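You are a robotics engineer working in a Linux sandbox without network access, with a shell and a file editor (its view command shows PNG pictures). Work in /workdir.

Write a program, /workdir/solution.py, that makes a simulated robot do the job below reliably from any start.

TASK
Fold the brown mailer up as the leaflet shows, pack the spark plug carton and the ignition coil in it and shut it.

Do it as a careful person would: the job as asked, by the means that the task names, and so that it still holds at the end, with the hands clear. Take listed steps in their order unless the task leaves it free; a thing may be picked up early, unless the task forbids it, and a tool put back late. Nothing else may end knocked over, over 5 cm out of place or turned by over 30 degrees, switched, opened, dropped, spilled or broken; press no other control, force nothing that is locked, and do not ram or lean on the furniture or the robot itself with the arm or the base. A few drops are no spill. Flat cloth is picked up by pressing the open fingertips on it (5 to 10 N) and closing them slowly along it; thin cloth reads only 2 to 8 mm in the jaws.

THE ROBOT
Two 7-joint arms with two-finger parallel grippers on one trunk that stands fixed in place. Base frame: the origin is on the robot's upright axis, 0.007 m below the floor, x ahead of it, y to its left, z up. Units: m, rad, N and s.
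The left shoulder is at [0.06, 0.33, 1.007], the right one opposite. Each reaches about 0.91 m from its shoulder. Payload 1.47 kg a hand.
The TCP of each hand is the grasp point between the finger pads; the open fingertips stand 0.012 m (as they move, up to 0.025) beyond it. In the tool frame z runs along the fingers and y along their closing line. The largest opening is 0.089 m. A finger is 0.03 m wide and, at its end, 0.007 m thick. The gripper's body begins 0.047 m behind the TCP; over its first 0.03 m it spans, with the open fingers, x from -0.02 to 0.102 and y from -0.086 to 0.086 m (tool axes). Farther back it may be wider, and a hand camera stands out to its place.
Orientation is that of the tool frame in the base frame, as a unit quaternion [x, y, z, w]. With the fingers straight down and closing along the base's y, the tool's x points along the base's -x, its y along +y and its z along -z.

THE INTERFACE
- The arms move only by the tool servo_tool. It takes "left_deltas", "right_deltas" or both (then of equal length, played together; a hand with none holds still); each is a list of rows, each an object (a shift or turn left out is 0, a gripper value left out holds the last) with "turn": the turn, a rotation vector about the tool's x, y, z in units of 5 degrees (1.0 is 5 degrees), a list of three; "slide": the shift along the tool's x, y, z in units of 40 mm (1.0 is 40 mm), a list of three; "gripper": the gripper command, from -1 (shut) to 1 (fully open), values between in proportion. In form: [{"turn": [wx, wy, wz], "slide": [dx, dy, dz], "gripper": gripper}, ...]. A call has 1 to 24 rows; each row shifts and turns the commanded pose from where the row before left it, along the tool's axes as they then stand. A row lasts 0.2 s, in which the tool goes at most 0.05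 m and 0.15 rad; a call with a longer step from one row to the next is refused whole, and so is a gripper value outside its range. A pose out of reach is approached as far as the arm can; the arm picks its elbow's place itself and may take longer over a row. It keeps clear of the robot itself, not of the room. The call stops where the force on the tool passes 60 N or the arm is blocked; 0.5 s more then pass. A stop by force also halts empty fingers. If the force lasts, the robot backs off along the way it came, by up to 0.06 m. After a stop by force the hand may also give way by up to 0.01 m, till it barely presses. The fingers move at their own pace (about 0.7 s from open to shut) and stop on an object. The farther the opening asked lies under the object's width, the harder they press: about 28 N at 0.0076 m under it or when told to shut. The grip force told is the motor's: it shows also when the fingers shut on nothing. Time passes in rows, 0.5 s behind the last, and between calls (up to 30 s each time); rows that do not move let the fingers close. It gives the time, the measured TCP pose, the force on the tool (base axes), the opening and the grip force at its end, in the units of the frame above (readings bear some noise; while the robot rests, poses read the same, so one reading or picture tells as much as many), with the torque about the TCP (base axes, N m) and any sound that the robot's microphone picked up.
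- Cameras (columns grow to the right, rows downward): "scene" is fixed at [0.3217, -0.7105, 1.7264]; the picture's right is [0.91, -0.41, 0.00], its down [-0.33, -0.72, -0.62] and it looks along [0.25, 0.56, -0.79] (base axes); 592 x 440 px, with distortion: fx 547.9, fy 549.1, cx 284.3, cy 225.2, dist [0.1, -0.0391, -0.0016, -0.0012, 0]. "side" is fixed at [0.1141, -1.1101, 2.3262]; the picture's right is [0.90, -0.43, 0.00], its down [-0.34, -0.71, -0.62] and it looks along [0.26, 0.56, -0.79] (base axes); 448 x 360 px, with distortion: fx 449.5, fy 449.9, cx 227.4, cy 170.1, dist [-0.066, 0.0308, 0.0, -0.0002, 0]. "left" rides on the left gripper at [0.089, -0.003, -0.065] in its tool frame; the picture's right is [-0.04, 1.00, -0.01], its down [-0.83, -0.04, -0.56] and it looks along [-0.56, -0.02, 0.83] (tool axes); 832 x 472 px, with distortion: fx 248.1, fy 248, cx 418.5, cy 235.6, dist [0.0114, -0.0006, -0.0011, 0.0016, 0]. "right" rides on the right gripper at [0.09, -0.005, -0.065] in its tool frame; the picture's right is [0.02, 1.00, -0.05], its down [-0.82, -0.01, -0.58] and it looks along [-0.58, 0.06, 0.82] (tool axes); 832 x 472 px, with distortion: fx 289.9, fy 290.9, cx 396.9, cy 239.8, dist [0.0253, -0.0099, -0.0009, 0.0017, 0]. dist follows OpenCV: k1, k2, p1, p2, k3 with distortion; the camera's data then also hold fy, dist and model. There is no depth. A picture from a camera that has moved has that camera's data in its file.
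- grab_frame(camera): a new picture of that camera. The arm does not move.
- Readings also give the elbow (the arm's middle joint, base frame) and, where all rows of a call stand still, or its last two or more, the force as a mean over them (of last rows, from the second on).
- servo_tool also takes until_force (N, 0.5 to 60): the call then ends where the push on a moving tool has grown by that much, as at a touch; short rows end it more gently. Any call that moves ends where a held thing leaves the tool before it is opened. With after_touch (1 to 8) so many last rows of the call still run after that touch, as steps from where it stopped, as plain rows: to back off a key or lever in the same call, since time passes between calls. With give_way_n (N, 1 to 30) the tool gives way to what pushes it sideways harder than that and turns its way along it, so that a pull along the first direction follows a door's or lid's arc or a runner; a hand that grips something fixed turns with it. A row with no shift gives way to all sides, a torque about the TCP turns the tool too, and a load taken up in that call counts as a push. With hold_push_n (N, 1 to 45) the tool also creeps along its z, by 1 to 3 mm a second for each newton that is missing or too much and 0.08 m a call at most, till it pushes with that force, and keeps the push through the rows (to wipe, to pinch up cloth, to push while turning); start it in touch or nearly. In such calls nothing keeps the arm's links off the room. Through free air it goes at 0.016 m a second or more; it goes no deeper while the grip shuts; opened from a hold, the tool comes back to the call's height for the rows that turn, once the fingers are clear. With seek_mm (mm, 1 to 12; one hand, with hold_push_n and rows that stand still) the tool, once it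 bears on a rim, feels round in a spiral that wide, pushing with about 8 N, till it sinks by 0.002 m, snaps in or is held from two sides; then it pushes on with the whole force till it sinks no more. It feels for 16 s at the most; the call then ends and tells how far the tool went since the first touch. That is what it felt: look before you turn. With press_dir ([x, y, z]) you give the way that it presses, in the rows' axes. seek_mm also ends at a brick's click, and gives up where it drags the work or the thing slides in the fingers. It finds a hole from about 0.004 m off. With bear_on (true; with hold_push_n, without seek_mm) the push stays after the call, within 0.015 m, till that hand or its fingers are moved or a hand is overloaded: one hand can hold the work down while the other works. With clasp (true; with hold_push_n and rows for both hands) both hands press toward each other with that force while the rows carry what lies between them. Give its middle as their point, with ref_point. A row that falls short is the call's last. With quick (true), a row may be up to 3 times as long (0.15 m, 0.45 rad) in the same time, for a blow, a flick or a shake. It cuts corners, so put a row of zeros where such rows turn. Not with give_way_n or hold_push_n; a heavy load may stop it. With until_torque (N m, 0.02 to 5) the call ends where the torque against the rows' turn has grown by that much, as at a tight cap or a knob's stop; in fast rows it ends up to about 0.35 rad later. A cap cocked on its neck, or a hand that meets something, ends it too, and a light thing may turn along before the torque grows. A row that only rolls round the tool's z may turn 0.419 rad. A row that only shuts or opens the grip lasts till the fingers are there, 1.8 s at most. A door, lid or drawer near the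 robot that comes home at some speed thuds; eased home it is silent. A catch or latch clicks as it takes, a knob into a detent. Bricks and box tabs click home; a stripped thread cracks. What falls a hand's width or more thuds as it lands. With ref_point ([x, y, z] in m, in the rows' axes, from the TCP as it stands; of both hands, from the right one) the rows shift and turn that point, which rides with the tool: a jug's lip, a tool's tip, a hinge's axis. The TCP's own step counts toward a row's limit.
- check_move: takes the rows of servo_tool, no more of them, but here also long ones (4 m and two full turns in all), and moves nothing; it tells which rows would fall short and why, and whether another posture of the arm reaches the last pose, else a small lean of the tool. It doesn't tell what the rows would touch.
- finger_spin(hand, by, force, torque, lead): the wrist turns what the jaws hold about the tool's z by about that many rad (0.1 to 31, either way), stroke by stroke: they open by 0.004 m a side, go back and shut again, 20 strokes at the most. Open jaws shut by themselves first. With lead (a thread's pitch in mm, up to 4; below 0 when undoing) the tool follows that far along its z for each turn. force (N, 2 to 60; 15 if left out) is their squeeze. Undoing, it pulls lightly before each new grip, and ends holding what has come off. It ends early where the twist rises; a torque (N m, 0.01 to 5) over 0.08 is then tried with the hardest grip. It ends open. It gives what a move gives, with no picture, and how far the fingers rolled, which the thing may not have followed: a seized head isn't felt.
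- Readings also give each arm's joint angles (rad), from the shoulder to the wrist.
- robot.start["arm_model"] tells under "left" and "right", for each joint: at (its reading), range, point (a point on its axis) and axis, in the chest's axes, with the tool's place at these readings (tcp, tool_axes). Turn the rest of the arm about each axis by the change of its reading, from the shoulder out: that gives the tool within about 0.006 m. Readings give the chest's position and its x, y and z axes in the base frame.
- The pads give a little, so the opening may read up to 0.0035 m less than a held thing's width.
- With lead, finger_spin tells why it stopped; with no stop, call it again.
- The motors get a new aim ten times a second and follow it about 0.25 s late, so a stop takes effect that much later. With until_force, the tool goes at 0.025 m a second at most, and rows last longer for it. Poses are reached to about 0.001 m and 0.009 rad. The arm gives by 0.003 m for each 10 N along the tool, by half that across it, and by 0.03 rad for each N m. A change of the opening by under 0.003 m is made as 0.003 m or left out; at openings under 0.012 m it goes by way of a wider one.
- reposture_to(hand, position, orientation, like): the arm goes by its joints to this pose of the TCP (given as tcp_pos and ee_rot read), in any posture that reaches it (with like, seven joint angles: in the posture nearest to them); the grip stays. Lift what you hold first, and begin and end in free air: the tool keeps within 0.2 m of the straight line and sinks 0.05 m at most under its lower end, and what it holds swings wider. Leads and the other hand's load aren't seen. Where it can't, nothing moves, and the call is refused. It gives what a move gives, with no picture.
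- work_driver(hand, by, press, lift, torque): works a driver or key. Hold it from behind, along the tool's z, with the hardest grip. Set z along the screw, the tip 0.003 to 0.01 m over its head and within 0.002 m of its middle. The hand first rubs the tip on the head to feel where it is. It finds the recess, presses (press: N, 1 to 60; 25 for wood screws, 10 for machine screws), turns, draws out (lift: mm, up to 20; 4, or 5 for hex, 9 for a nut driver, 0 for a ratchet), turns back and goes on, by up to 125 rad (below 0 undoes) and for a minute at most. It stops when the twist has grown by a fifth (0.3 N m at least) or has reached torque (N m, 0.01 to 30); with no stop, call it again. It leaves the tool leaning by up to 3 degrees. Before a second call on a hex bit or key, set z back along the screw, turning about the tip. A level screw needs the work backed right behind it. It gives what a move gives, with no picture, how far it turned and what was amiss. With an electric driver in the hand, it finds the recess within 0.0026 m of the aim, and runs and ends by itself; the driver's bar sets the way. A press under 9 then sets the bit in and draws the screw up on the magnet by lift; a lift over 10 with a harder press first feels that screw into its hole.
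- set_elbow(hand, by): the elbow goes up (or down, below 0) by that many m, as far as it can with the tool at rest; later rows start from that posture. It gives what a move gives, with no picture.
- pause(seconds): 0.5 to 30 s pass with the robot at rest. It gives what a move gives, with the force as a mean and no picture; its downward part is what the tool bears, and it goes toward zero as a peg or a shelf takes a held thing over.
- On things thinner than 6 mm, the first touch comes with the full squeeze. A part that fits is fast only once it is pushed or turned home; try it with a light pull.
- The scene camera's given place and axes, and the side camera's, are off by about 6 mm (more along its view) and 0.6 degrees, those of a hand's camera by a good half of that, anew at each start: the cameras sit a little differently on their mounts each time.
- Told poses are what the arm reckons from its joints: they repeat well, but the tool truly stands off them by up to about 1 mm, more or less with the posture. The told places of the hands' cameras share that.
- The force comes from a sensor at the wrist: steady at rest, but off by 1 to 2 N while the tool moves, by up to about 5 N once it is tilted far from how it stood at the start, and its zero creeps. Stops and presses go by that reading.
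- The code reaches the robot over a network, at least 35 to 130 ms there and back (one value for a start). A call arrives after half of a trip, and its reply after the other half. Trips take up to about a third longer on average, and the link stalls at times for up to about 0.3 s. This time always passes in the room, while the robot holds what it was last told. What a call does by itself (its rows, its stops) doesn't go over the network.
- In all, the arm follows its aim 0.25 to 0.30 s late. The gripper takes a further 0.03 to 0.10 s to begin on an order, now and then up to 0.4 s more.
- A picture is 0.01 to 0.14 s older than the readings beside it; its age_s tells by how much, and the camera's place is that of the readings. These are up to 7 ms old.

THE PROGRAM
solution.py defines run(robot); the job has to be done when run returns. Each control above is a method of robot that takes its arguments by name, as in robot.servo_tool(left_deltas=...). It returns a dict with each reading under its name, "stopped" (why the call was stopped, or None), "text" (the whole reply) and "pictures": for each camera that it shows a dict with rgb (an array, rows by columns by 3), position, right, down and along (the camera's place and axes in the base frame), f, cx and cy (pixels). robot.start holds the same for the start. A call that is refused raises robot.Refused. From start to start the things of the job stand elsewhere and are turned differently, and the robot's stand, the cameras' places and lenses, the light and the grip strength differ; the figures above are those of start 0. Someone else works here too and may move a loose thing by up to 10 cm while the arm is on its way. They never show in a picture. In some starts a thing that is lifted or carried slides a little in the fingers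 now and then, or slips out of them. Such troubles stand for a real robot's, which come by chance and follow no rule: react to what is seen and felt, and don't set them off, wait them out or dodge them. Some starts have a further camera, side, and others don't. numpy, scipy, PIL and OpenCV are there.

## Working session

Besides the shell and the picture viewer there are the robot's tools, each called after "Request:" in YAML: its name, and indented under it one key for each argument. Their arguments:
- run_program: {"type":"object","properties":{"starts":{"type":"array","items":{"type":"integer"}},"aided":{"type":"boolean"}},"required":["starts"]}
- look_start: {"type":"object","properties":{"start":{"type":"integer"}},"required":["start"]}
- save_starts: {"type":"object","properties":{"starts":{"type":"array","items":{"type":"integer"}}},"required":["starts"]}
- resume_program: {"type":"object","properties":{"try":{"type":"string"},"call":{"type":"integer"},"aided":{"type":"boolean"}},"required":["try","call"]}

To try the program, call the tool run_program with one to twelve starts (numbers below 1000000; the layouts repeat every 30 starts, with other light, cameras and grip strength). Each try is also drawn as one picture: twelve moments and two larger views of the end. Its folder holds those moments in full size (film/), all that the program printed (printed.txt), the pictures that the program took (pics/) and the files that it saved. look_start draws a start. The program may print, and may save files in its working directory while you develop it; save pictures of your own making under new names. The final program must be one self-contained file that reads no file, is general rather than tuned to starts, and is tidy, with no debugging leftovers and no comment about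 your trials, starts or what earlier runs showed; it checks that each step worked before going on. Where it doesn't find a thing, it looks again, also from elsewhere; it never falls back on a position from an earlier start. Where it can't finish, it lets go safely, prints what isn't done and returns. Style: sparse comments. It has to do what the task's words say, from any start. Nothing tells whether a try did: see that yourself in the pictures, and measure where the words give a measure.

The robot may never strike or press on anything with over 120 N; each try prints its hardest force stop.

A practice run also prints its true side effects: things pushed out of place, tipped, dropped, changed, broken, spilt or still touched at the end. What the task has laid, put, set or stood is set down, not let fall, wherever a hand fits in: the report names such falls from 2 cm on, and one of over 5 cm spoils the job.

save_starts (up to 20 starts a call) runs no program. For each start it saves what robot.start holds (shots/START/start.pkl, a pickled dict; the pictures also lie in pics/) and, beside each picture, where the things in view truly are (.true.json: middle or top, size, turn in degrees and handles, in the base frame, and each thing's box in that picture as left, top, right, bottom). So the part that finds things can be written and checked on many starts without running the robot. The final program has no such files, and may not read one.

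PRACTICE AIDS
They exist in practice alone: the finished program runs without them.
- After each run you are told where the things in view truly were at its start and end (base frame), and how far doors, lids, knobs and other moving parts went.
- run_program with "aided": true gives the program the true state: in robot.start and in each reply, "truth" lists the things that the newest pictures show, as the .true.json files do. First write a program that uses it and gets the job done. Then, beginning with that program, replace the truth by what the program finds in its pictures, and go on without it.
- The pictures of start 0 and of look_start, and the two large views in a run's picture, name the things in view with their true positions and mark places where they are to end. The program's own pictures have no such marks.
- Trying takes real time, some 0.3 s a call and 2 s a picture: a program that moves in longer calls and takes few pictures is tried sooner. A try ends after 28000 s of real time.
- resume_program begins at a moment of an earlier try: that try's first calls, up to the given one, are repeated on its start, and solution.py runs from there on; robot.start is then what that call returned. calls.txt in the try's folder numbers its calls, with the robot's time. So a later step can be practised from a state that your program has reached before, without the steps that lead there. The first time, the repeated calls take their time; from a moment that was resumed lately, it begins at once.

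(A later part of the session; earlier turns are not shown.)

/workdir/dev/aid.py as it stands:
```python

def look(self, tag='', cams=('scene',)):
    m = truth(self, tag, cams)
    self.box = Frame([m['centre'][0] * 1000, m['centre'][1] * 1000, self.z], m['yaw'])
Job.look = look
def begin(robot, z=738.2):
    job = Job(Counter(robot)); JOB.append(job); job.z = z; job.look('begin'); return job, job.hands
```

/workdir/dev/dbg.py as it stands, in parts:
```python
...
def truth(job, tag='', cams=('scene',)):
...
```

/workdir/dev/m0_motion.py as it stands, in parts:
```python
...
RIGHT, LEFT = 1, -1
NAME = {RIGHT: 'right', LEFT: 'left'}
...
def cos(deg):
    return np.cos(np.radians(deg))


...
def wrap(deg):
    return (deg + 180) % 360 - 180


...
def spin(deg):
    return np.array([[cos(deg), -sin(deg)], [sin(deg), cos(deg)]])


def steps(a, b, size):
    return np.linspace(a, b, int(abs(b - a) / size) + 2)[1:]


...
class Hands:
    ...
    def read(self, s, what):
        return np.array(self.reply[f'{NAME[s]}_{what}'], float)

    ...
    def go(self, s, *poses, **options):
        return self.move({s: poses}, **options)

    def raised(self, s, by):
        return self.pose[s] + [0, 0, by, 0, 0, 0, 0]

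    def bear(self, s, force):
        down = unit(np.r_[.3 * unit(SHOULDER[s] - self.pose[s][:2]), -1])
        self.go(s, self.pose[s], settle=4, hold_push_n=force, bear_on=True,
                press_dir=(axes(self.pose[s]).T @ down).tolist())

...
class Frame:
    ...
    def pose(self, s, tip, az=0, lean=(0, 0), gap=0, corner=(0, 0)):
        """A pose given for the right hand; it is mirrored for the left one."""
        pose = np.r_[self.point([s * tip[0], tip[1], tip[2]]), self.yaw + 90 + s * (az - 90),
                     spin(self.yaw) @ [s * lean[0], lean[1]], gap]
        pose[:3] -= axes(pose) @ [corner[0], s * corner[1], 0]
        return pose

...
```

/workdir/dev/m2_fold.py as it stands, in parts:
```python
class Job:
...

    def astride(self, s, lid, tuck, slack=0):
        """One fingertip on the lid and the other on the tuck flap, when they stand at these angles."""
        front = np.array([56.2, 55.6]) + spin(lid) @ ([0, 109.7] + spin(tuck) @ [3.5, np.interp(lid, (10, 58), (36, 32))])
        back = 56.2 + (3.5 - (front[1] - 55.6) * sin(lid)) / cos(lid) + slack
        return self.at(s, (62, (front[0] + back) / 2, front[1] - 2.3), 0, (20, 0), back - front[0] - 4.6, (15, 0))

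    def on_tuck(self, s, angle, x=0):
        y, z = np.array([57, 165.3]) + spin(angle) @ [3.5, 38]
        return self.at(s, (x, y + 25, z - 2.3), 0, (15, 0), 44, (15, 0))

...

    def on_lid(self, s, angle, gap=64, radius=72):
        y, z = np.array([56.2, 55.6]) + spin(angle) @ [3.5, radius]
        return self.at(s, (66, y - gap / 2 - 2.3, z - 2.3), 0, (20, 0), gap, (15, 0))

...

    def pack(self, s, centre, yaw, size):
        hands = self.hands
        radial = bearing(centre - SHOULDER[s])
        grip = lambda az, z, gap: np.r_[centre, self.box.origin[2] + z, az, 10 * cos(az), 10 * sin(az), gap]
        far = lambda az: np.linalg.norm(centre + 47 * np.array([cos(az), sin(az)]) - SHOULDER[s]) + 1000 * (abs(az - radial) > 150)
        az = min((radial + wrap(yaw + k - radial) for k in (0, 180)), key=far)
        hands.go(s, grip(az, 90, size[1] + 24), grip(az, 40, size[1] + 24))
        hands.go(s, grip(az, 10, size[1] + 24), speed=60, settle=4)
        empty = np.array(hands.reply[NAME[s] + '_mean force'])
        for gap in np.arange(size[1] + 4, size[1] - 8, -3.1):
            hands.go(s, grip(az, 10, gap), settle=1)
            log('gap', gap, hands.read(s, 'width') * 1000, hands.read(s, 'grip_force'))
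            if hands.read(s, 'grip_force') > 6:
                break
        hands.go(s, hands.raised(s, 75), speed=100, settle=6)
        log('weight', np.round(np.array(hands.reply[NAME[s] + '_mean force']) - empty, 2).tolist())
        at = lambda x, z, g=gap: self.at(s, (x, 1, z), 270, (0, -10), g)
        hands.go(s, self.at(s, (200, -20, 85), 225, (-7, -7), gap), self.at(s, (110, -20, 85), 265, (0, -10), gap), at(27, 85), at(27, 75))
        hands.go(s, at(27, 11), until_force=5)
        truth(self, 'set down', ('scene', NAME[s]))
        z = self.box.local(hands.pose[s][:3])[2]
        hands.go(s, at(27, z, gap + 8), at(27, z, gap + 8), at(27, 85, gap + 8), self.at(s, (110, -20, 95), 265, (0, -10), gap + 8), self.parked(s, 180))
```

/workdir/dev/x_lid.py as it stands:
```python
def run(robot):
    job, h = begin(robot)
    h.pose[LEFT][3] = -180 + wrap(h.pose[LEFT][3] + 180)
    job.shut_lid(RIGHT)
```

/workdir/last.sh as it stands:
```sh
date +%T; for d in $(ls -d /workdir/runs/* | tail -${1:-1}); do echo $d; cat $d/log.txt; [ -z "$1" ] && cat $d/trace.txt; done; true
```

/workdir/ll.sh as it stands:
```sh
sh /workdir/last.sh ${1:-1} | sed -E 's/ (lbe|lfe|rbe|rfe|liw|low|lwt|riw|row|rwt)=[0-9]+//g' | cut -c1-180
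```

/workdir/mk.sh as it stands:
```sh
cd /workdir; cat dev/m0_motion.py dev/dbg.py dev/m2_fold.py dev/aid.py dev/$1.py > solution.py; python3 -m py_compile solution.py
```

Request:
resume_program:
  try: "036_start7"
  call: 278
  aided: true

```text
start 7: the program ran to its end; ended at 543 s after 32 calls; force stops 0; side effects: rt box hangs over the edge; picture: runs/037_start7/film.png
truly, at the start (base frame, m): brown mailer middle [0.593, -0.028, 0.739], turned -100.0 degrees; spark plug carton middle [0.674, -0.309, 0.752], turned 40.0 degrees; brown mailer inside top [0.597, -0.029, 0.741], turned -100.0 degrees; ignition coil middle [0.748, 0.234, 0.75], turned 121.0 degrees; brown mailer left front ear middle [0.531, 0.095, 0.739], turned to -0.0 degrees (shut 90.0, open 0.0); brown mailer right front ear middle [0.494, -0.124, 0.739], turned to -0.0 degrees (shut 90.0, open 0.0); brown mailer front wall middle [0.511, -0.014, 0.739], turned to -0.0 degrees (shut 90.0, open 0.0); brown mailer right inner wall middle [0.564, -0.202, 0.739], turned to 0.0 degrees (shut 90.0, open 0.0); brown mailer right wall top middle [0.569, -0.173, 0.739], turned to 0.0 degrees (shut 90.0, open 0.0); brown mailer right outer wall middle [0.574, -0.144, 0.739], turned to -0.0 degrees (shut 90.0, open 0.0); brown mailer left outer wall middle [0.613, 0.087, 0.739], turned to -0.0 degrees (shut 90.0, open 0.0); brown mailer left wall top middle [0.618, 0.117, 0.739], turned to 0.0 degrees (shut 90.0, open 0.0); brown mailer left inner wall middle [0.623, 0.146, 0.739], turned to 0.0 degrees (shut 90.0, open 0.0); brown mailer right back ear middle [0.656, -0.152, 0.739], turned to 0.0 degrees (shut 90.0, open 0.0)
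truly, at the end (base frame, m): brown mailer middle [0.542, -0.016, 0.739], turned -90.0 degrees; brown mailer right wall top middle [0.543, -0.103, 0.794], turned to 83.8 degrees (shut 90.0, open 0.0); brown mailer lid middle [0.543, -0.016, 0.792], turned to 91.0 degrees (shut 90.0, open 0.0); brown mailer right lid wing middle [0.542, -0.095, 0.772], turned to 92.3 degrees (shut 90.0, open 0.0); brown mailer right inner wall middle [0.543, -0.1, 0.768], turned to 95.4 degrees (shut 90.0, open 0.0); brown mailer right outer wall middle [0.543, -0.106, 0.767], turned to 89.5 degrees (shut 90.0, open 0.0); brown mailer front wall middle [0.486, -0.016, 0.766], turned to 89.1 degrees (shut 90.0, open 0.0); brown mailer tuck flap middle [0.488, -0.016, 0.766], turned to 88.6 degrees (shut 90.0, open 0.0); brown mailer back wall middle [0.598, -0.016, 0.767], turned to 91.3 degrees (shut 90.0, open 0.0); brown mailer left wall top middle [0.542, 0.071, 0.794], turned to 94.5 degrees (shut 90.0, open 0.0); brown mailer left lid wing middle [0.542, 0.063, 0.772], turned to 91.6 degrees (shut 90.0, open 0.0); brown mailer left inner wall middle [0.542, 0.067, 0.767], turned to 84.7 degrees (shut 90.0, open 0.0); brown mailer left outer wall middle [0.542, 0.074, 0.767], turned to 89.5 degrees (shut 90.0, open 0.0)
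truly, parts that move: brown mailer left front ear turns from 90 (shut) to 0 (open) degrees: -0 at the start, -0 to 89.5 on the way, 89.5 at the end; brown mailer right front ear turns from 90 (shut) to 0 (open) degrees: -0 at the start, -0 to -0 on the way, -0 at the end; brown mailer front wall turns from 90 (shut) to 0 (open) degrees: -0 at the start, -0 to 91.4 on the way, 89.1 at the end; brown mailer right inner wall turns from 90 (shut) to 0 (open) degrees: 0 at the start, 0 to 95.4 on the way, 95.4 at the end; brown mailer right wall top turns from 90 (shut) to 0 (open) degrees: 0 at the start, 0 to 83.8 on the way, 83.8 at the end; brown mailer right outer wall turns from 90 (shut) to 0 (open) degrees: -0 at the start, -0 to 89.5 on the way, 89.5 at the end; brown mailer left outer wall turns from 90 (shut) to 0 (open) degrees: -0 at the start, -0 to 89.5 on the way, 89.5 at the end; brown mailer left wall top turns from 90 (shut) to 0 (open) degrees: 0 at the start, 0 to 94.5 on the way, 94.5 at the end
```

```bash
cd /workdir && sh ll.sh; cat $(ls -d runs/*|tail -1)/trace.txt
```

```text
08:34:54
/workdir/runs/037_start7
begin call 1 t 467.1 [0.553, -0.017, 0.739] -88.0 0 bw=89 fw=91 llw=92 rlw=92 tf=41
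astride call 5 t 471.8 [0.554, -0.017, 0.739] -88.0 0 bw=91 fw=91 l=20 llw=92 rlw=92 tf=115
lid 40 call 8 t 474.8 [0.554, -0.017, 0.739] -88.0 0 bw=90 fw=91 l=50 llw=92 rlw=92 tf=116
lid 58 call 11 t 476.8 [0.554, -0.017, 0.739] -88.0 0 bw=89 fw=91 l=62 llw=92 rlw=92 tf=113
lid 68 call 14 t 479.2 [0.553, -0.019, 0.744] -89.0 5 bw=91 fw=91 l=65 llw=92 rlw=92 tf=113
lid 76 call 17 t 480.6 [0.553, -0.019, 0.743] -89.0 4 bw=91 fw=91 l=69 llw=92 rlw=92 tf=113
  ! 482.1 ['stopped in row 3 (left hand): the held thing left the tool; the commanded pose is now the measured one']
alone call 22 t 491.0 [0.543, -0.016, 0.739] -90.0 0 bw=91 fw=89 l=76 llw=92 rlw=92 tf=100
lid shut call 25 t 492.8 [0.543, -0.016, 0.739] -90.0 0 bw=91 fw=89 l=91 llw=92 rlw=92 tf=88
released call 29 t 512.0 [0.542, -0.016, 0.739] -90.0 0 bw=91 fw=89 l=91 llw=92 rlw=92 tf=89
later call 32 t 542.9 [0.542, -0.016, 0.739] -90.0 0 bw=91 fw=89 l=91 llw=92 rlw=92 tf=89
469.2 r tip 48.0 64.0 202.1 | err 0.5 1.0 2.1 -0 -0 -0 | F 1.7 -0.3 0.3 | w 44.4 | q 0.3 0.4 0.1 1.5 0.2 1.1 1.8 | el -0.28 
471.8 r tip 47.8 22.0 150.4 | err -0.1 0.0 3.9 0 0 0 | F 1.6 -1.7 5.7 | w 34.0 | q 0.2 0.3 0.1 1.8 0.4 0.9 1.7 | el -0.29 
474.8 r tip 47.8 -9.8 113.7 | err -0.1 -2.4 1.0 0 1 0 | F 2.3 -3.7 3.4 | w 42.0 | q 0.2 0.3 0.1 2.0 0.4 0.8 1.6 | el -0.29 
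476.8 r tip 48.0 -12.9 84.9 | err 0.1 -1.8 -0.0 -0 0 0 | F 2.0 -3.0 1.5 | w 58.8 | q 0.3 0.4 0.1 2.0 0.4 0.7 1.6 | el -0.28 
479.2 r tip 53.3 -41.4 90.3 | err 1.4 2.1 1.6 -0 -1 0 | F 1.0 3.0 1.1 | w 66.0 | q 0.3 0.3 0.2 2.1 0.5 0.7 1.6 | el -0.29 
480.6 r tip 53.5 -41.8 83.9 | err 1.6 6.0 7.0 0 -1 -0 | F 4.1 7.4 7.8 | w 65.3 | q 0.3 0.3 0.2 2.2 0.5 0.6 1.6 | el -0.29 
482.1 l tip -84.6 -99.6 70.2 | err 110.6 -51.2 -67.0 -151 -5 -9 | F 0.5 -0.0 0.1 | w 39.6 | q 0.3 0.2 0.3 2.3 -0.2 0.6 -2.3 | el 0.28 STOP
487.6 l tip -201.0 -43.7 137.7 | err -0.2 -0.1 -1.1 0 0 0 | F 0.3 -0.2 -0.2 | w 22.4 | q 0.2 0.0 0.1 2.2 0.2 0.9 -0.0 | el 0.32 
491.0 l tip -240.6 -10.4 148.9 | err -0.6 -0.4 -1.1 0 0 0 | F 0.1 -0.2 -0.1 | w 0.0 | q 0.2 0.1 -0.0 2.1 0.2 0.9 1.6 | el 0.32 
492.8 r tip 49.6 -48.4 57.5 | err -2.3 1.5 5.6 0 -0 -0 | F 0.5 2.3 9.2 | w 64.8 | q 0.3 0.3 0.2 2.2 0.5 0.6 1.5 | el -0.29 
512.0 r tip 49.8 -52.0 120.4 | err -2.1 -2.2 -1.5 0 1 -0 | F 1.0 -0.0 -0.5 | w 63.2 | q 0.3 0.2 0.2 2.1 0.5 0.7 1.6 | el -0.30 
```

```bash
cd /workdir
python3 - <<'E'
s=open('dev/m2_fold.py').read()
a=s.index("    def on_lid(self"); b=s.index("    def pack(self")
s=s[:a]+'''    def on_lid(self, s, angle, radius=38, gap=86):
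        y, z = np.array([56.2, 55.6]) + spin(angle) @ [3.5, radius]
        return self.at(s, (62, y - gap / 2 - 2.3, z - 2.3), 0, (20, 0), gap, (15, 0))

    def pin_front(self, s):
        at = lambda z: self.at(s, (52, -53, z), 270, (0, -6), 40, (-15, 0))
        self.hands.go(s, self.at(s, (170, -70, 130), 200, (8, 0), 40), self.at(s, (110, -80, 110), 265, (0, -6), 40), at(90), at(68))
        self.hands.go(s, at(48), speed=15, until_force=5)
        self.hands.bear(s, 22)

    def shut_lid(self, s):
        hands = self.hands
        self.pin_front(-s)
        self.look('pinned')
        hands.go(s, self.at(s, (170, 40, 230), 0, (20, 0), 44), self.at(s, (55, 55, 230), 0, (20, 0), 44), self.on_tuck(s, 35, 62))
        hands.go(s, *[self.on_tuck(s, a, 62) for a in steps(35, 80, 15)], self.astride(s, 8, 95, slack=8),
                 *[self.astride(s, a, 117) for a in steps(6, 63, 6)], speed=40)
        truth(self, 'lid 63', ('scene', NAME[-s]))
        hands.go(s, self.on_lid(s, 68, gap=76), self.on_lid(s, 75), speed=30)
        truth(self, 'lid 75', ('scene', NAME[-s]))
        hands.go(-s, self.at(-s, (52, -76, 72), 270, (0, -6), 40), self.at(-s, (90, -100, 90), 265, (0, -6), 40))
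        truth(self, 'alone', ('scene', NAME[-s]))
        hands.go(s, *[self.on_lid(s, a) for a in steps(75, 104, 6)], speed=20, settle=2)
        truth(self, 'lid shut', ('scene', NAME[-s]))
        hands.go(s, hands.raised(s, 70), speed=40, settle=5)
        truth(self, 'released', ('scene', NAME[-s]))
        at = lambda z: self.at(s, (30, -40, z), 0, (20, 0), 0, (15, 0))
        hands.go(s, at(130))
        hands.go(s, at(45), until_force=3)
        truth(self, 'felt', ('scene', NAME[-s]))
        hands.go(s, hands.raised(s, 70), speed=40, settle=5)
        truth(self, 'end', ('scene', NAME[-s]))

'''+s[b:]
open('dev/m2_fold.py','w').write(s)
open('dev/x_lid.py','w').write('''def run(robot):
    job, h = begin(robot)
    job.shut_lid(RIGHT)
''')
E
sh mk.sh x_lid
```

```text
(no output)
```

Request:
resume_program:
  try: "035_start7"
  call: 272
  aided: true

```text
start 7: the program ran to its end; ended at 496 s after 30 calls; force stops 0; side effects: none; picture: runs/038_start7/film.png
truly, at the start (base frame, m): brown mailer middle [0.593, -0.028, 0.739], turned -100.0 degrees; spark plug carton middle [0.674, -0.309, 0.752], turned 40.0 degrees; brown mailer inside top [0.597, -0.029, 0.741], turned -100.0 degrees; ignition coil middle [0.748, 0.234, 0.75], turned 121.0 degrees; brown mailer left front ear middle [0.531, 0.095, 0.739], turned to -0.0 degrees (shut 90.0, open 0.0); brown mailer right front ear middle [0.494, -0.124, 0.739], turned to -0.0 degrees (shut 90.0, open 0.0); brown mailer front wall middle [0.511, -0.014, 0.739], turned to -0.0 degrees (shut 90.0, open 0.0); brown mailer right inner wall middle [0.564, -0.202, 0.739], turned to 0.0 degrees (shut 90.0, open 0.0); brown mailer right wall top middle [0.569, -0.173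, 0.739], turned to 0.0 degrees (shut 90.0, open 0.0); brown mailer right outer wall middle [0.574, -0.144, 0.739], turned to -0.0 degrees (shut 90.0, open 0.0); brown mailer left outer wall middle [0.613, 0.087, 0.739], turned to -0.0 degrees (shut 90.0, open 0.0); brown mailer left wall top middle [0.618, 0.117, 0.739], turned to 0.0 degrees (shut 90.0, open 0.0); brown mailer left inner wall middle [0.623, 0.146, 0.739], turned to 0.0 degrees (shut 90.0, open 0.0); brown mailer right back ear middle [0.656, -0.152, 0.739], turned to 0.0 degrees (shut 90.0, open 0.0)
truly, at the end (base frame, m): brown mailer middle [0.579, -0.011, 0.739], turned -83.0 degrees; spark plug carton middle [0.58, -0.038, 0.754], turned 6.0 degrees; brown mailer inside top [0.583, -0.011, 0.741], turned -83.0 degrees; ignition coil middle [0.573, 0.015, 0.752], turned -173.0 degrees; brown mailer tuck flap middle [0.527, -0.017, 0.854], turned to 61.9 degrees (shut 90.0, open 0.0); brown mailer lid middle [0.591, -0.01, 0.829], turned to 49.5 degrees (shut 90.0, open 0.0); brown mailer right lid wing middle [0.586, -0.09, 0.814], turned to 92.3 degrees (shut 90.0, open 0.0); brown mailer left front ear middle [0.538, 0.072, 0.765], turned to 89.5 degrees (shut 90.0, open 0.0); brown mailer front wall middle [0.523, -0.017, 0.766], turned to 90.8 degrees (shut 90.0, open 0.0); brown mailer left lid wing middle [0.568, 0.067, 0.814], turned to 91.5 degrees (shut 90.0, open 0.0); brown mailer right wall top middle [0.588, -0.097, 0.794], turned to 83.8 degrees (shut 90.0, open 0.0); brown mailer left wall top middle [0.569, 0.075, 0.794], turned to 94.5 degrees (shut 90.0, open 0.0); brown mailer right front ear middle [0.557, -0.101, 0.765], turned to 89.5 degrees (shut 90.0, open 0.0);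 brown mailer left outer wall middle [0.568, 0.078, 0.767], turned to 89.5 degrees (shut 90.0, open 0.0); brown mailer left inner wall middle [0.569, 0.072, 0.767], turned to 84.8 degrees (shut 90.0, open 0.0); brown mailer right inner wall middle [0.588, -0.094, 0.768], turned to 95.4 degrees (shut 90.0, open 0.0)
truly, parts that move: brown mailer left front ear turns from 90 (shut) to 0 (open) degrees: -0 at the start, -0 to 89.5 on the way, 89.5 at the end; brown mailer right front ear turns from 90 (shut) to 0 (open) degrees: -0 at the start, -0 to 89.5 on the way, 89.5 at the end; brown mailer front wall turns from 90 (shut) to 0 (open) degrees: -0 at the start, -0 to 91.4 on the way, 90.8 at the end; brown mailer right inner wall turns from 90 (shut) to 0 (open) degrees: 0 at the start, 0 to 95.4 on the way, 95.4 at the end; brown mailer right wall top turns from 90 (shut) to 0 (open) degrees: 0 at the start, 0 to 83.8 on the way, 83.8 at the end; brown mailer right outer wall turns from 90 (shut) to 0 (open) degrees: -0 at the start, -0 to 89.5 on the way, 89.5 at the end; brown mailer left outer wall turns from 90 (shut) to 0 (open) degrees: -0 at the start, -0 to 89.5 on the way, 89.5 at the end; brown mailer left wall top turns from 90 (shut) to 0 (open) degrees: 0 at the start, 0 to 94.5 on the way, 94.5 at the end
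```

```bash
cd /workdir && sh ll.sh; cat $(ls -d runs/*|tail -1)/trace.txt
```

```text
08:36:51
/workdir/runs/038_start7
begin call 1 t 453.3 [0.553, -0.017, 0.739] -88.0 0 bw=89 fw=90 llw=92 rlw=92 tf=41
pinned call 6 t 466.3 [0.553, -0.017, 0.739] -88.0 0 bw=89 fw=91 llw=92 rlw=92 tf=41
lid 63 call 11 t 476.8 [0.554, -0.017, 0.739] -88.0 0 bw=89 fw=91 l=64 llw=92 rlw=92 tf=112
lid 75 call 14 t 478.5 [0.554, -0.017, 0.739] -88.0 0 bw=91 fw=91 l=60 llw=92 rlw=92 tf=108
alone call 17 t 480.1 [0.554, -0.016, 0.739] -89.0 0 bw=91 fw=90 l=67 llw=92 rlw=92 tf=78
lid shut call 20 t 482.3 [0.554, -0.016, 0.739] -89.0 0 bw=91 fw=90 l=86 llw=92 rlw=92 tf=56
released call 23 t 486.7 [0.553, -0.016, 0.739] -90.0 0 bw=91 fw=90 l=48 llw=92 rlw=92 tf=58
felt call 27 t 492.6 [0.578, -0.011, 0.739] -84.0 0 bw=91 fw=91 l=84 llw=92 rlw=92 tf=62
end call 30 t 496.2 [0.579, -0.011, 0.739] -83.0 0 bw=91 fw=91 l=50 llw=92 rlw=92 tf=62
458.9 l tip -177.9 -62.8 132.0 | err -0.2 0.5 -0.2 0 -0 -0 | F 0.2 -0.2 -0.4 | w 35.2 | q 0.2 0.0 0.1 2.3 0.2 0.8 -1.3 | el 0.31 
462.7 l tip -52.1 -66.7 66.7 | err -0.1 1.2 0.3 0 0 -0 | F 0.5 -0.0 -0.3 | w 38.4 | q 0.4 0.3 0.2 2.1 -0.2 0.7 -2.3 | el 0.27 
464.7 l tip -51.8 -66.2 54.1 | err 0.2 1.7 7.7 0 0 -0 | F -0.1 -0.3 0.4 | w 38.4 | q 0.4 0.3 0.2 2.1 -0.2 0.6 -2.3 | el 0.26 STOP
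466.3 l tip -52.0 -65.4 53.1 | err -0.1 0.8 -1.0 0 -1 0 | F -3.0 -2.6 23.8 | w 40.5 | q 0.4 0.3 0.2 2.1 -0.3 0.6 -2.3 | el 0.26 
469.2 r tip 47.4 62.7 200.6 | err -0.1 -0.4 0.5 0 0 0 | F 0.9 0.2 -0.4 | w 44.0 | q 0.3 0.4 0.1 1.5 0.2 1.1 1.8 | el -0.28 
475.4 r tip 49.1 -14.6 95.5 | err 1.2 -2.4 0.2 0 0 0 | F 2.6 -4.0 2.3 | w 50.0 | q 0.2 0.3 0.2 2.0 0.4 0.7 1.6 | el -0.29 
476.8 r tip 49.2 -8.1 77.3 | err 1.3 -0.1 1.1 0 0 0 | F 2.4 -2.8 1.8 | w 70.0 | q 0.3 0.4 0.2 2.0 0.4 0.7 1.6 | el -0.28 
478.5 r tip 49.6 -19.2 77.5 | err 1.7 5.7 5.8 0 -1 -0 | F 1.2 5.1 4.9 | w 87.6 | q 0.3 0.4 0.2 2.1 0.5 0.6 1.6 | el -0.28 
480.1 l tip -93.8 -104.6 82.3 | err -3.8 -4.6 -7.7 0 1 -0 | F 0.5 -0.1 0.0 | w 38.4 | q 0.3 0.1 0.3 2.3 -0.1 0.7 -2.3 | el 0.29 
482.3 r tip 48.0 -22.0 60.8 | err 0.1 4.8 8.1 0 -1 -0 | F 0.5 2.9 8.9 | w 88.1 | q 0.3 0.4 0.2 2.1 0.5 0.6 1.6 | el -0.28 
486.7 r tip 47.3 -25.9 123.2 | err -0.6 0.9 0.5 0 -0 -0 | F 0.8 -0.1 -0.5 | w 86.0 | q 0.3 0.3 0.1 2.1 0.4 0.7 1.6 | el -0.29 
488.5 r tip 14.9 -39.4 135.7 | err -1.0 0.6 0.6 0 -0 0 | F 1.1 0.1 -0.4 | w 0.0 | q 0.3 0.2 0.2 2.0 0.4 0.8 1.7 | el -0.29 
492.6 r tip 15.6 -39.8 58.7 | err -0.3 0.2 8.6 0 -0 0 | F 1.2 -0.5 0.3 | w 0.0 | q 0.3 0.4 0.2 2.1 0.5 0.6 1.6 | el -0.28 STOP
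496.2 r tip 15.7 -39.5 128.1 | err 0.0 0.3 -0.6 0 0 0 | F 0.8 -0.0 -0.3 | w 0.0 | q 0.3 0.2 0.2 2.1 0.4 0.8 1.7 | el -0.29 
```

```bash
cd /workdir
python3 - <<'E'
s=open('dev/m2_fold.py').read()
a=s.index("    def on_lid(self"); b=s.index("    def pin_front(self")
s=s[:a]+'''    def on_lid(self, s, angle, gap=60):
        y, z = np.array([56.2, 55.6]) + spin(angle) @ [3.5, 62] - spin(12) @ [gap / 2 + 2.3, 2.3]
        return self.at(s, (62, y, z), 0, (20, -12), gap, (15, 0))

'''+s[b:]
a=s.index("    def astride(self"); b=s.index("    def on_tuck(self")
s=s[:a]+'''    def astride(self, s, lid, tuck, slack=0):
        """One fingertip on the lid and the other on the tuck flap, when they stand at these angles."""
        lean = np.interp(lid, (45, 64), (0, 12))
        front = [0, 109.7] + spin(tuck) @ [3.5, np.interp(lid, (10, 50, 72), (36, 32, 22))]
        span = (3.5 - front[0]) / cos(lid - lean) + slack
        y, z = np.array([56.2, 55.6]) + spin(lid) @ front + spin(lean) @ [span / 2, -2.3]
        return self.at(s, (62, y, z), 0, (20, -lean), span - 4.6, (15, 0))

'''+s[b:]
s=s.replace("""                 *[self.astride(s, a, 117) for a in steps(6, 63, 6)], speed=40)
        truth(self, 'lid 63', ('scene', NAME[-s]))
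        hands.go(s, self.on_lid(s, 68, gap=76), self.on_lid(s, 75), speed=30)""","""                 *[self.astride(s, a, min(117, 180 - a)) for a in steps(6, 72, 6)], speed=40)
        truth(self, 'lid 72', ('scene', NAME[-s]))
        hands.go(s, self.on_lid(s, 80), speed=30)""")
s=s.replace("steps(75, 104, 6)], speed=20","steps(80, 100, 6)], speed=20")
s=s.replace("""        self.pin_front(-s)
        self.look('pinned')
        hands.go(s, self.at(s, (170, 40, 230)""","""        hands.go(s, self.at(s, (170, 40, 230)""")
open('dev/m2_fold.py','w').write(s)
open('dev/x_lid.py','w').write('''def run(robot):
    job, h = begin(robot)
    h.pose[LEFT][3] = -180 + wrap(h.pose[LEFT][3] + 180)
    job.shut_lid(RIGHT)
''')
E
sh mk.sh x_lid
```

```text
(no output)
```

Request:
resume_program:
  try: "038_start7"
  call: 278
  aided: true

```text
start 7: the program ran to its end; ended at 497 s after 25 calls; force stops 0; side effects: none; picture: runs/039_start7/film.png
truly, at the start (base frame, m): brown mailer middle [0.593, -0.028, 0.739], turned -100.0 degrees; spark plug carton middle [0.674, -0.309, 0.752], turned 40.0 degrees; brown mailer inside top [0.597, -0.029, 0.741], turned -100.0 degrees; ignition coil middle [0.748, 0.234, 0.75], turned 121.0 degrees; brown mailer left front ear middle [0.531, 0.095, 0.739], turned to -0.0 degrees (shut 90.0, open 0.0); brown mailer right front ear middle [0.494, -0.124, 0.739], turned to -0.0 degrees (shut 90.0, open 0.0); brown mailer front wall middle [0.511, -0.014, 0.739], turned to -0.0 degrees (shut 90.0, open 0.0); brown mailer right inner wall middle [0.564, -0.202, 0.739], turned to 0.0 degrees (shut 90.0, open 0.0); brown mailer right wall top middle [0.569, -0.173, 0.739], turned to 0.0 degrees (shut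 90.0, open 0.0); brown mailer right outer wall middle [0.574, -0.144, 0.739], turned to -0.0 degrees (shut 90.0, open 0.0); brown mailer left outer wall middle [0.613, 0.087, 0.739], turned to -0.0 degrees (shut 90.0, open 0.0); brown mailer left wall top middle [0.618, 0.117, 0.739], turned to 0.0 degrees (shut 90.0, open 0.0); brown mailer left inner wall middle [0.623, 0.146, 0.739], turned to 0.0 degrees (shut 90.0, open 0.0); brown mailer right back ear middle [0.656, -0.152, 0.739], turned to 0.0 degrees (shut 90.0, open 0.0)
truly, at the end (base frame, m): brown mailer middle [0.554, -0.017, 0.739], turned -88.0 degrees; brown mailer left front ear middle [0.52, 0.069, 0.766], turned to 89.5 degrees (shut 90.0, open 0.0); brown mailer lid middle [0.555, -0.017, 0.792], turned to 91.5 degrees (shut 90.0, open 0.0); brown mailer left wall top middle [0.551, 0.07, 0.794], turned to 94.5 degrees (shut 90.0, open 0.0); brown mailer right wall top middle [0.558, -0.104, 0.794], turned to 83.8 degrees (shut 90.0, open 0.0); brown mailer left lid wing middle [0.551, 0.062, 0.772], turned to 91.6 degrees (shut 90.0, open 0.0); brown mailer front wall middle [0.498, -0.019, 0.766], turned to 89.3 degrees (shut 90.0, open 0.0); brown mailer tuck flap middle [0.501, -0.019, 0.766], turned to 88.0 degrees (shut 90.0, open 0.0); brown mailer left outer wall middle [0.551, 0.073, 0.767], turned to 89.5 degrees (shut 90.0, open 0.0); brown mailer left inner wall middle [0.552, 0.067, 0.767], turned to 84.7 degrees (shut 90.0, open 0.0); brown mailer right lid wing middle [0.557, -0.096, 0.772], turned to 92.3 degrees (shut 90.0, open 0.0); brown mailer right front ear middle [0.526, -0.105, 0.766], turned to 89.5 degrees (shut 90.0, open 0.0); brown mailer right inner wall middle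 [0.557, -0.101, 0.768], turned to 95.4 degrees (shut 90.0, open 0.0); brown mailer right outer wall middle [0.558, -0.107, 0.767], turned to 89.5 degrees (shut 90.0, open 0.0); brown mailer back wall middle [0.61, -0.015, 0.767], turned to 90.8 degrees (shut 90.0, open 0.0)
truly, parts that move: brown mailer left front ear turns from 90 (shut) to 0 (open) degrees: -0 at the start, -0 to 89.5 on the way, 89.5 at the end; brown mailer right front ear turns from 90 (shut) to 0 (open) degrees: -0 at the start, -0 to 89.5 on the way, 89.5 at the end; brown mailer front wall turns from 90 (shut) to 0 (open) degrees: -0 at the start, -0 to 91.4 on the way, 89.3 at the end; brown mailer right inner wall turns from 90 (shut) to 0 (open) degrees: 0 at the start, 0 to 95.4 on the way, 95.4 at the end; brown mailer right wall top turns from 90 (shut) to 0 (open) degrees: 0 at the start, 0 to 83.8 on the way, 83.8 at the end; brown mailer right outer wall turns from 90 (shut) to 0 (open) degrees: -0 at the start, -0 to 89.5 on the way, 89.5 at the end; brown mailer left outer wall turns from 90 (shut) to 0 (open) degrees: -0 at the start, -0 to 89.5 on the way, 89.5 at the end; brown mailer left wall top turns from 90 (shut) to 0 (open) degrees: 0 at the start, 0 to 94.5 on the way, 94.5 at the end
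```

```bash
cd /workdir && sh ll.sh; cat $(ls -d runs/*|tail -1)/trace.txt
```

```text
08:38:50
/workdir/runs/039_start7
begin call 1 t 466.4 [0.553, -0.017, 0.739] -88.0 0 bw=89 fw=91 llw=92 rlw=92 tf=41
lid 72 call 6 t 476.7 [0.554, -0.017, 0.739] -88.0 0 bw=89 fw=91 l=71 llw=92 rlw=92 tf=105
lid 75 call 9 t 478.2 [0.554, -0.017, 0.739] -88.0 0 bw=90 fw=91 l=76 llw=92 rlw=92 tf=105
alone call 12 t 479.8 [0.554, -0.017, 0.739] -88.0 0 bw=91 fw=89 l=79 llw=92 rlw=92 tf=98
lid shut call 15 t 482.6 [0.554, -0.017, 0.739] -88.0 0 bw=91 fw=89 l=92 llw=92 rlw=92 tf=88
released call 18 t 487.0 [0.554, -0.017, 0.739] -88.0 0 bw=91 fw=89 l=92 llw=92 rlw=92 tf=88
felt call 22 t 492.8 [0.554, -0.017, 0.739] -88.0 0 bw=91 fw=89 l=92 llw=92 rlw=92 tf=88
end call 25 t 496.4 [0.554, -0.017, 0.739] -88.0 0 bw=91 fw=89 l=92 llw=92 rlw=92 tf=88
469.3 r tip 47.8 63.6 200.6 | err 0.3 0.5 0.6 0 -0 0 | F 0.8 -0.0 -0.4 | w 44.0 | q 0.3 0.4 0.1 1.5 0.2 1.1 1.8 | el -0.28 
474.8 r tip 49.0 -15.8 100.2 | err 1.1 -1.9 0.3 -0 0 0 | F 2.2 -3.4 2.4 | w 45.2 | q 0.3 0.3 0.2 2.1 0.4 0.7 1.6 | el -0.29 
476.7 r tip 48.5 -25.7 77.9 | err 0.6 1.0 2.2 0 -0 -0 | F 1.3 -0.8 3.6 | w 46.7 | q 0.3 0.2 0.2 2.3 0.6 0.3 1.5 | el -0.29 
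478.2 r tip 48.5 -33.9 69.6 | err 0.6 2.0 3.6 0 -0 -0 | F 1.3 0.9 4.4 | w 60.9 | q 0.3 0.2 0.2 2.3 0.6 0.3 1.5 | el -0.29 
479.8 l tip -93.5 -104.5 74.5 | err -3.5 -4.5 -15.5 0 1 0 | F 0.7 -0.0 -0.2 | w 38.4 | q 0.3 0.1 0.3 2.3 -0.1 0.6 -2.3 | el 0.29 
482.6 r tip 48.8 -33.4 51.6 | err 0.9 3.7 7.1 0 -1 -0 | F 1.5 0.6 9.2 | w 61.5 | q 0.3 0.3 0.3 2.3 0.6 0.2 1.4 | el -0.28 
487.0 r tip 48.0 -36.8 114.5 | err 0.1 0.3 0.1 0 0 -0 | F 1.0 0.2 -0.2 | w 60.0 | q 0.3 0.1 0.2 2.3 0.5 0.4 1.6 | el -0.29 
488.7 r tip 16.6 -39.3 134.3 | err 0.7 0.7 -0.8 0 0 -0 | F 1.2 -0.0 -0.3 | w 0.0 | q 0.3 0.2 0.2 2.0 0.4 0.8 1.7 | el -0.29 
492.8 r tip 16.6 -39.5 58.4 | err 0.7 0.5 8.3 -0 -0 -0 | F 1.3 -0.2 0.4 | w 0.0 | q 0.3 0.4 0.2 2.1 0.5 0.6 1.6 | el -0.28 STOP
496.4 r tip 15.9 -39.8 128.2 | err -0.6 -0.3 -0.2 0 0 -0 | F 0.8 -0.0 -0.5 | w 0.0 | q 0.3 0.2 0.2 2.1 0.4 0.8 1.7 | el -0.29 
```

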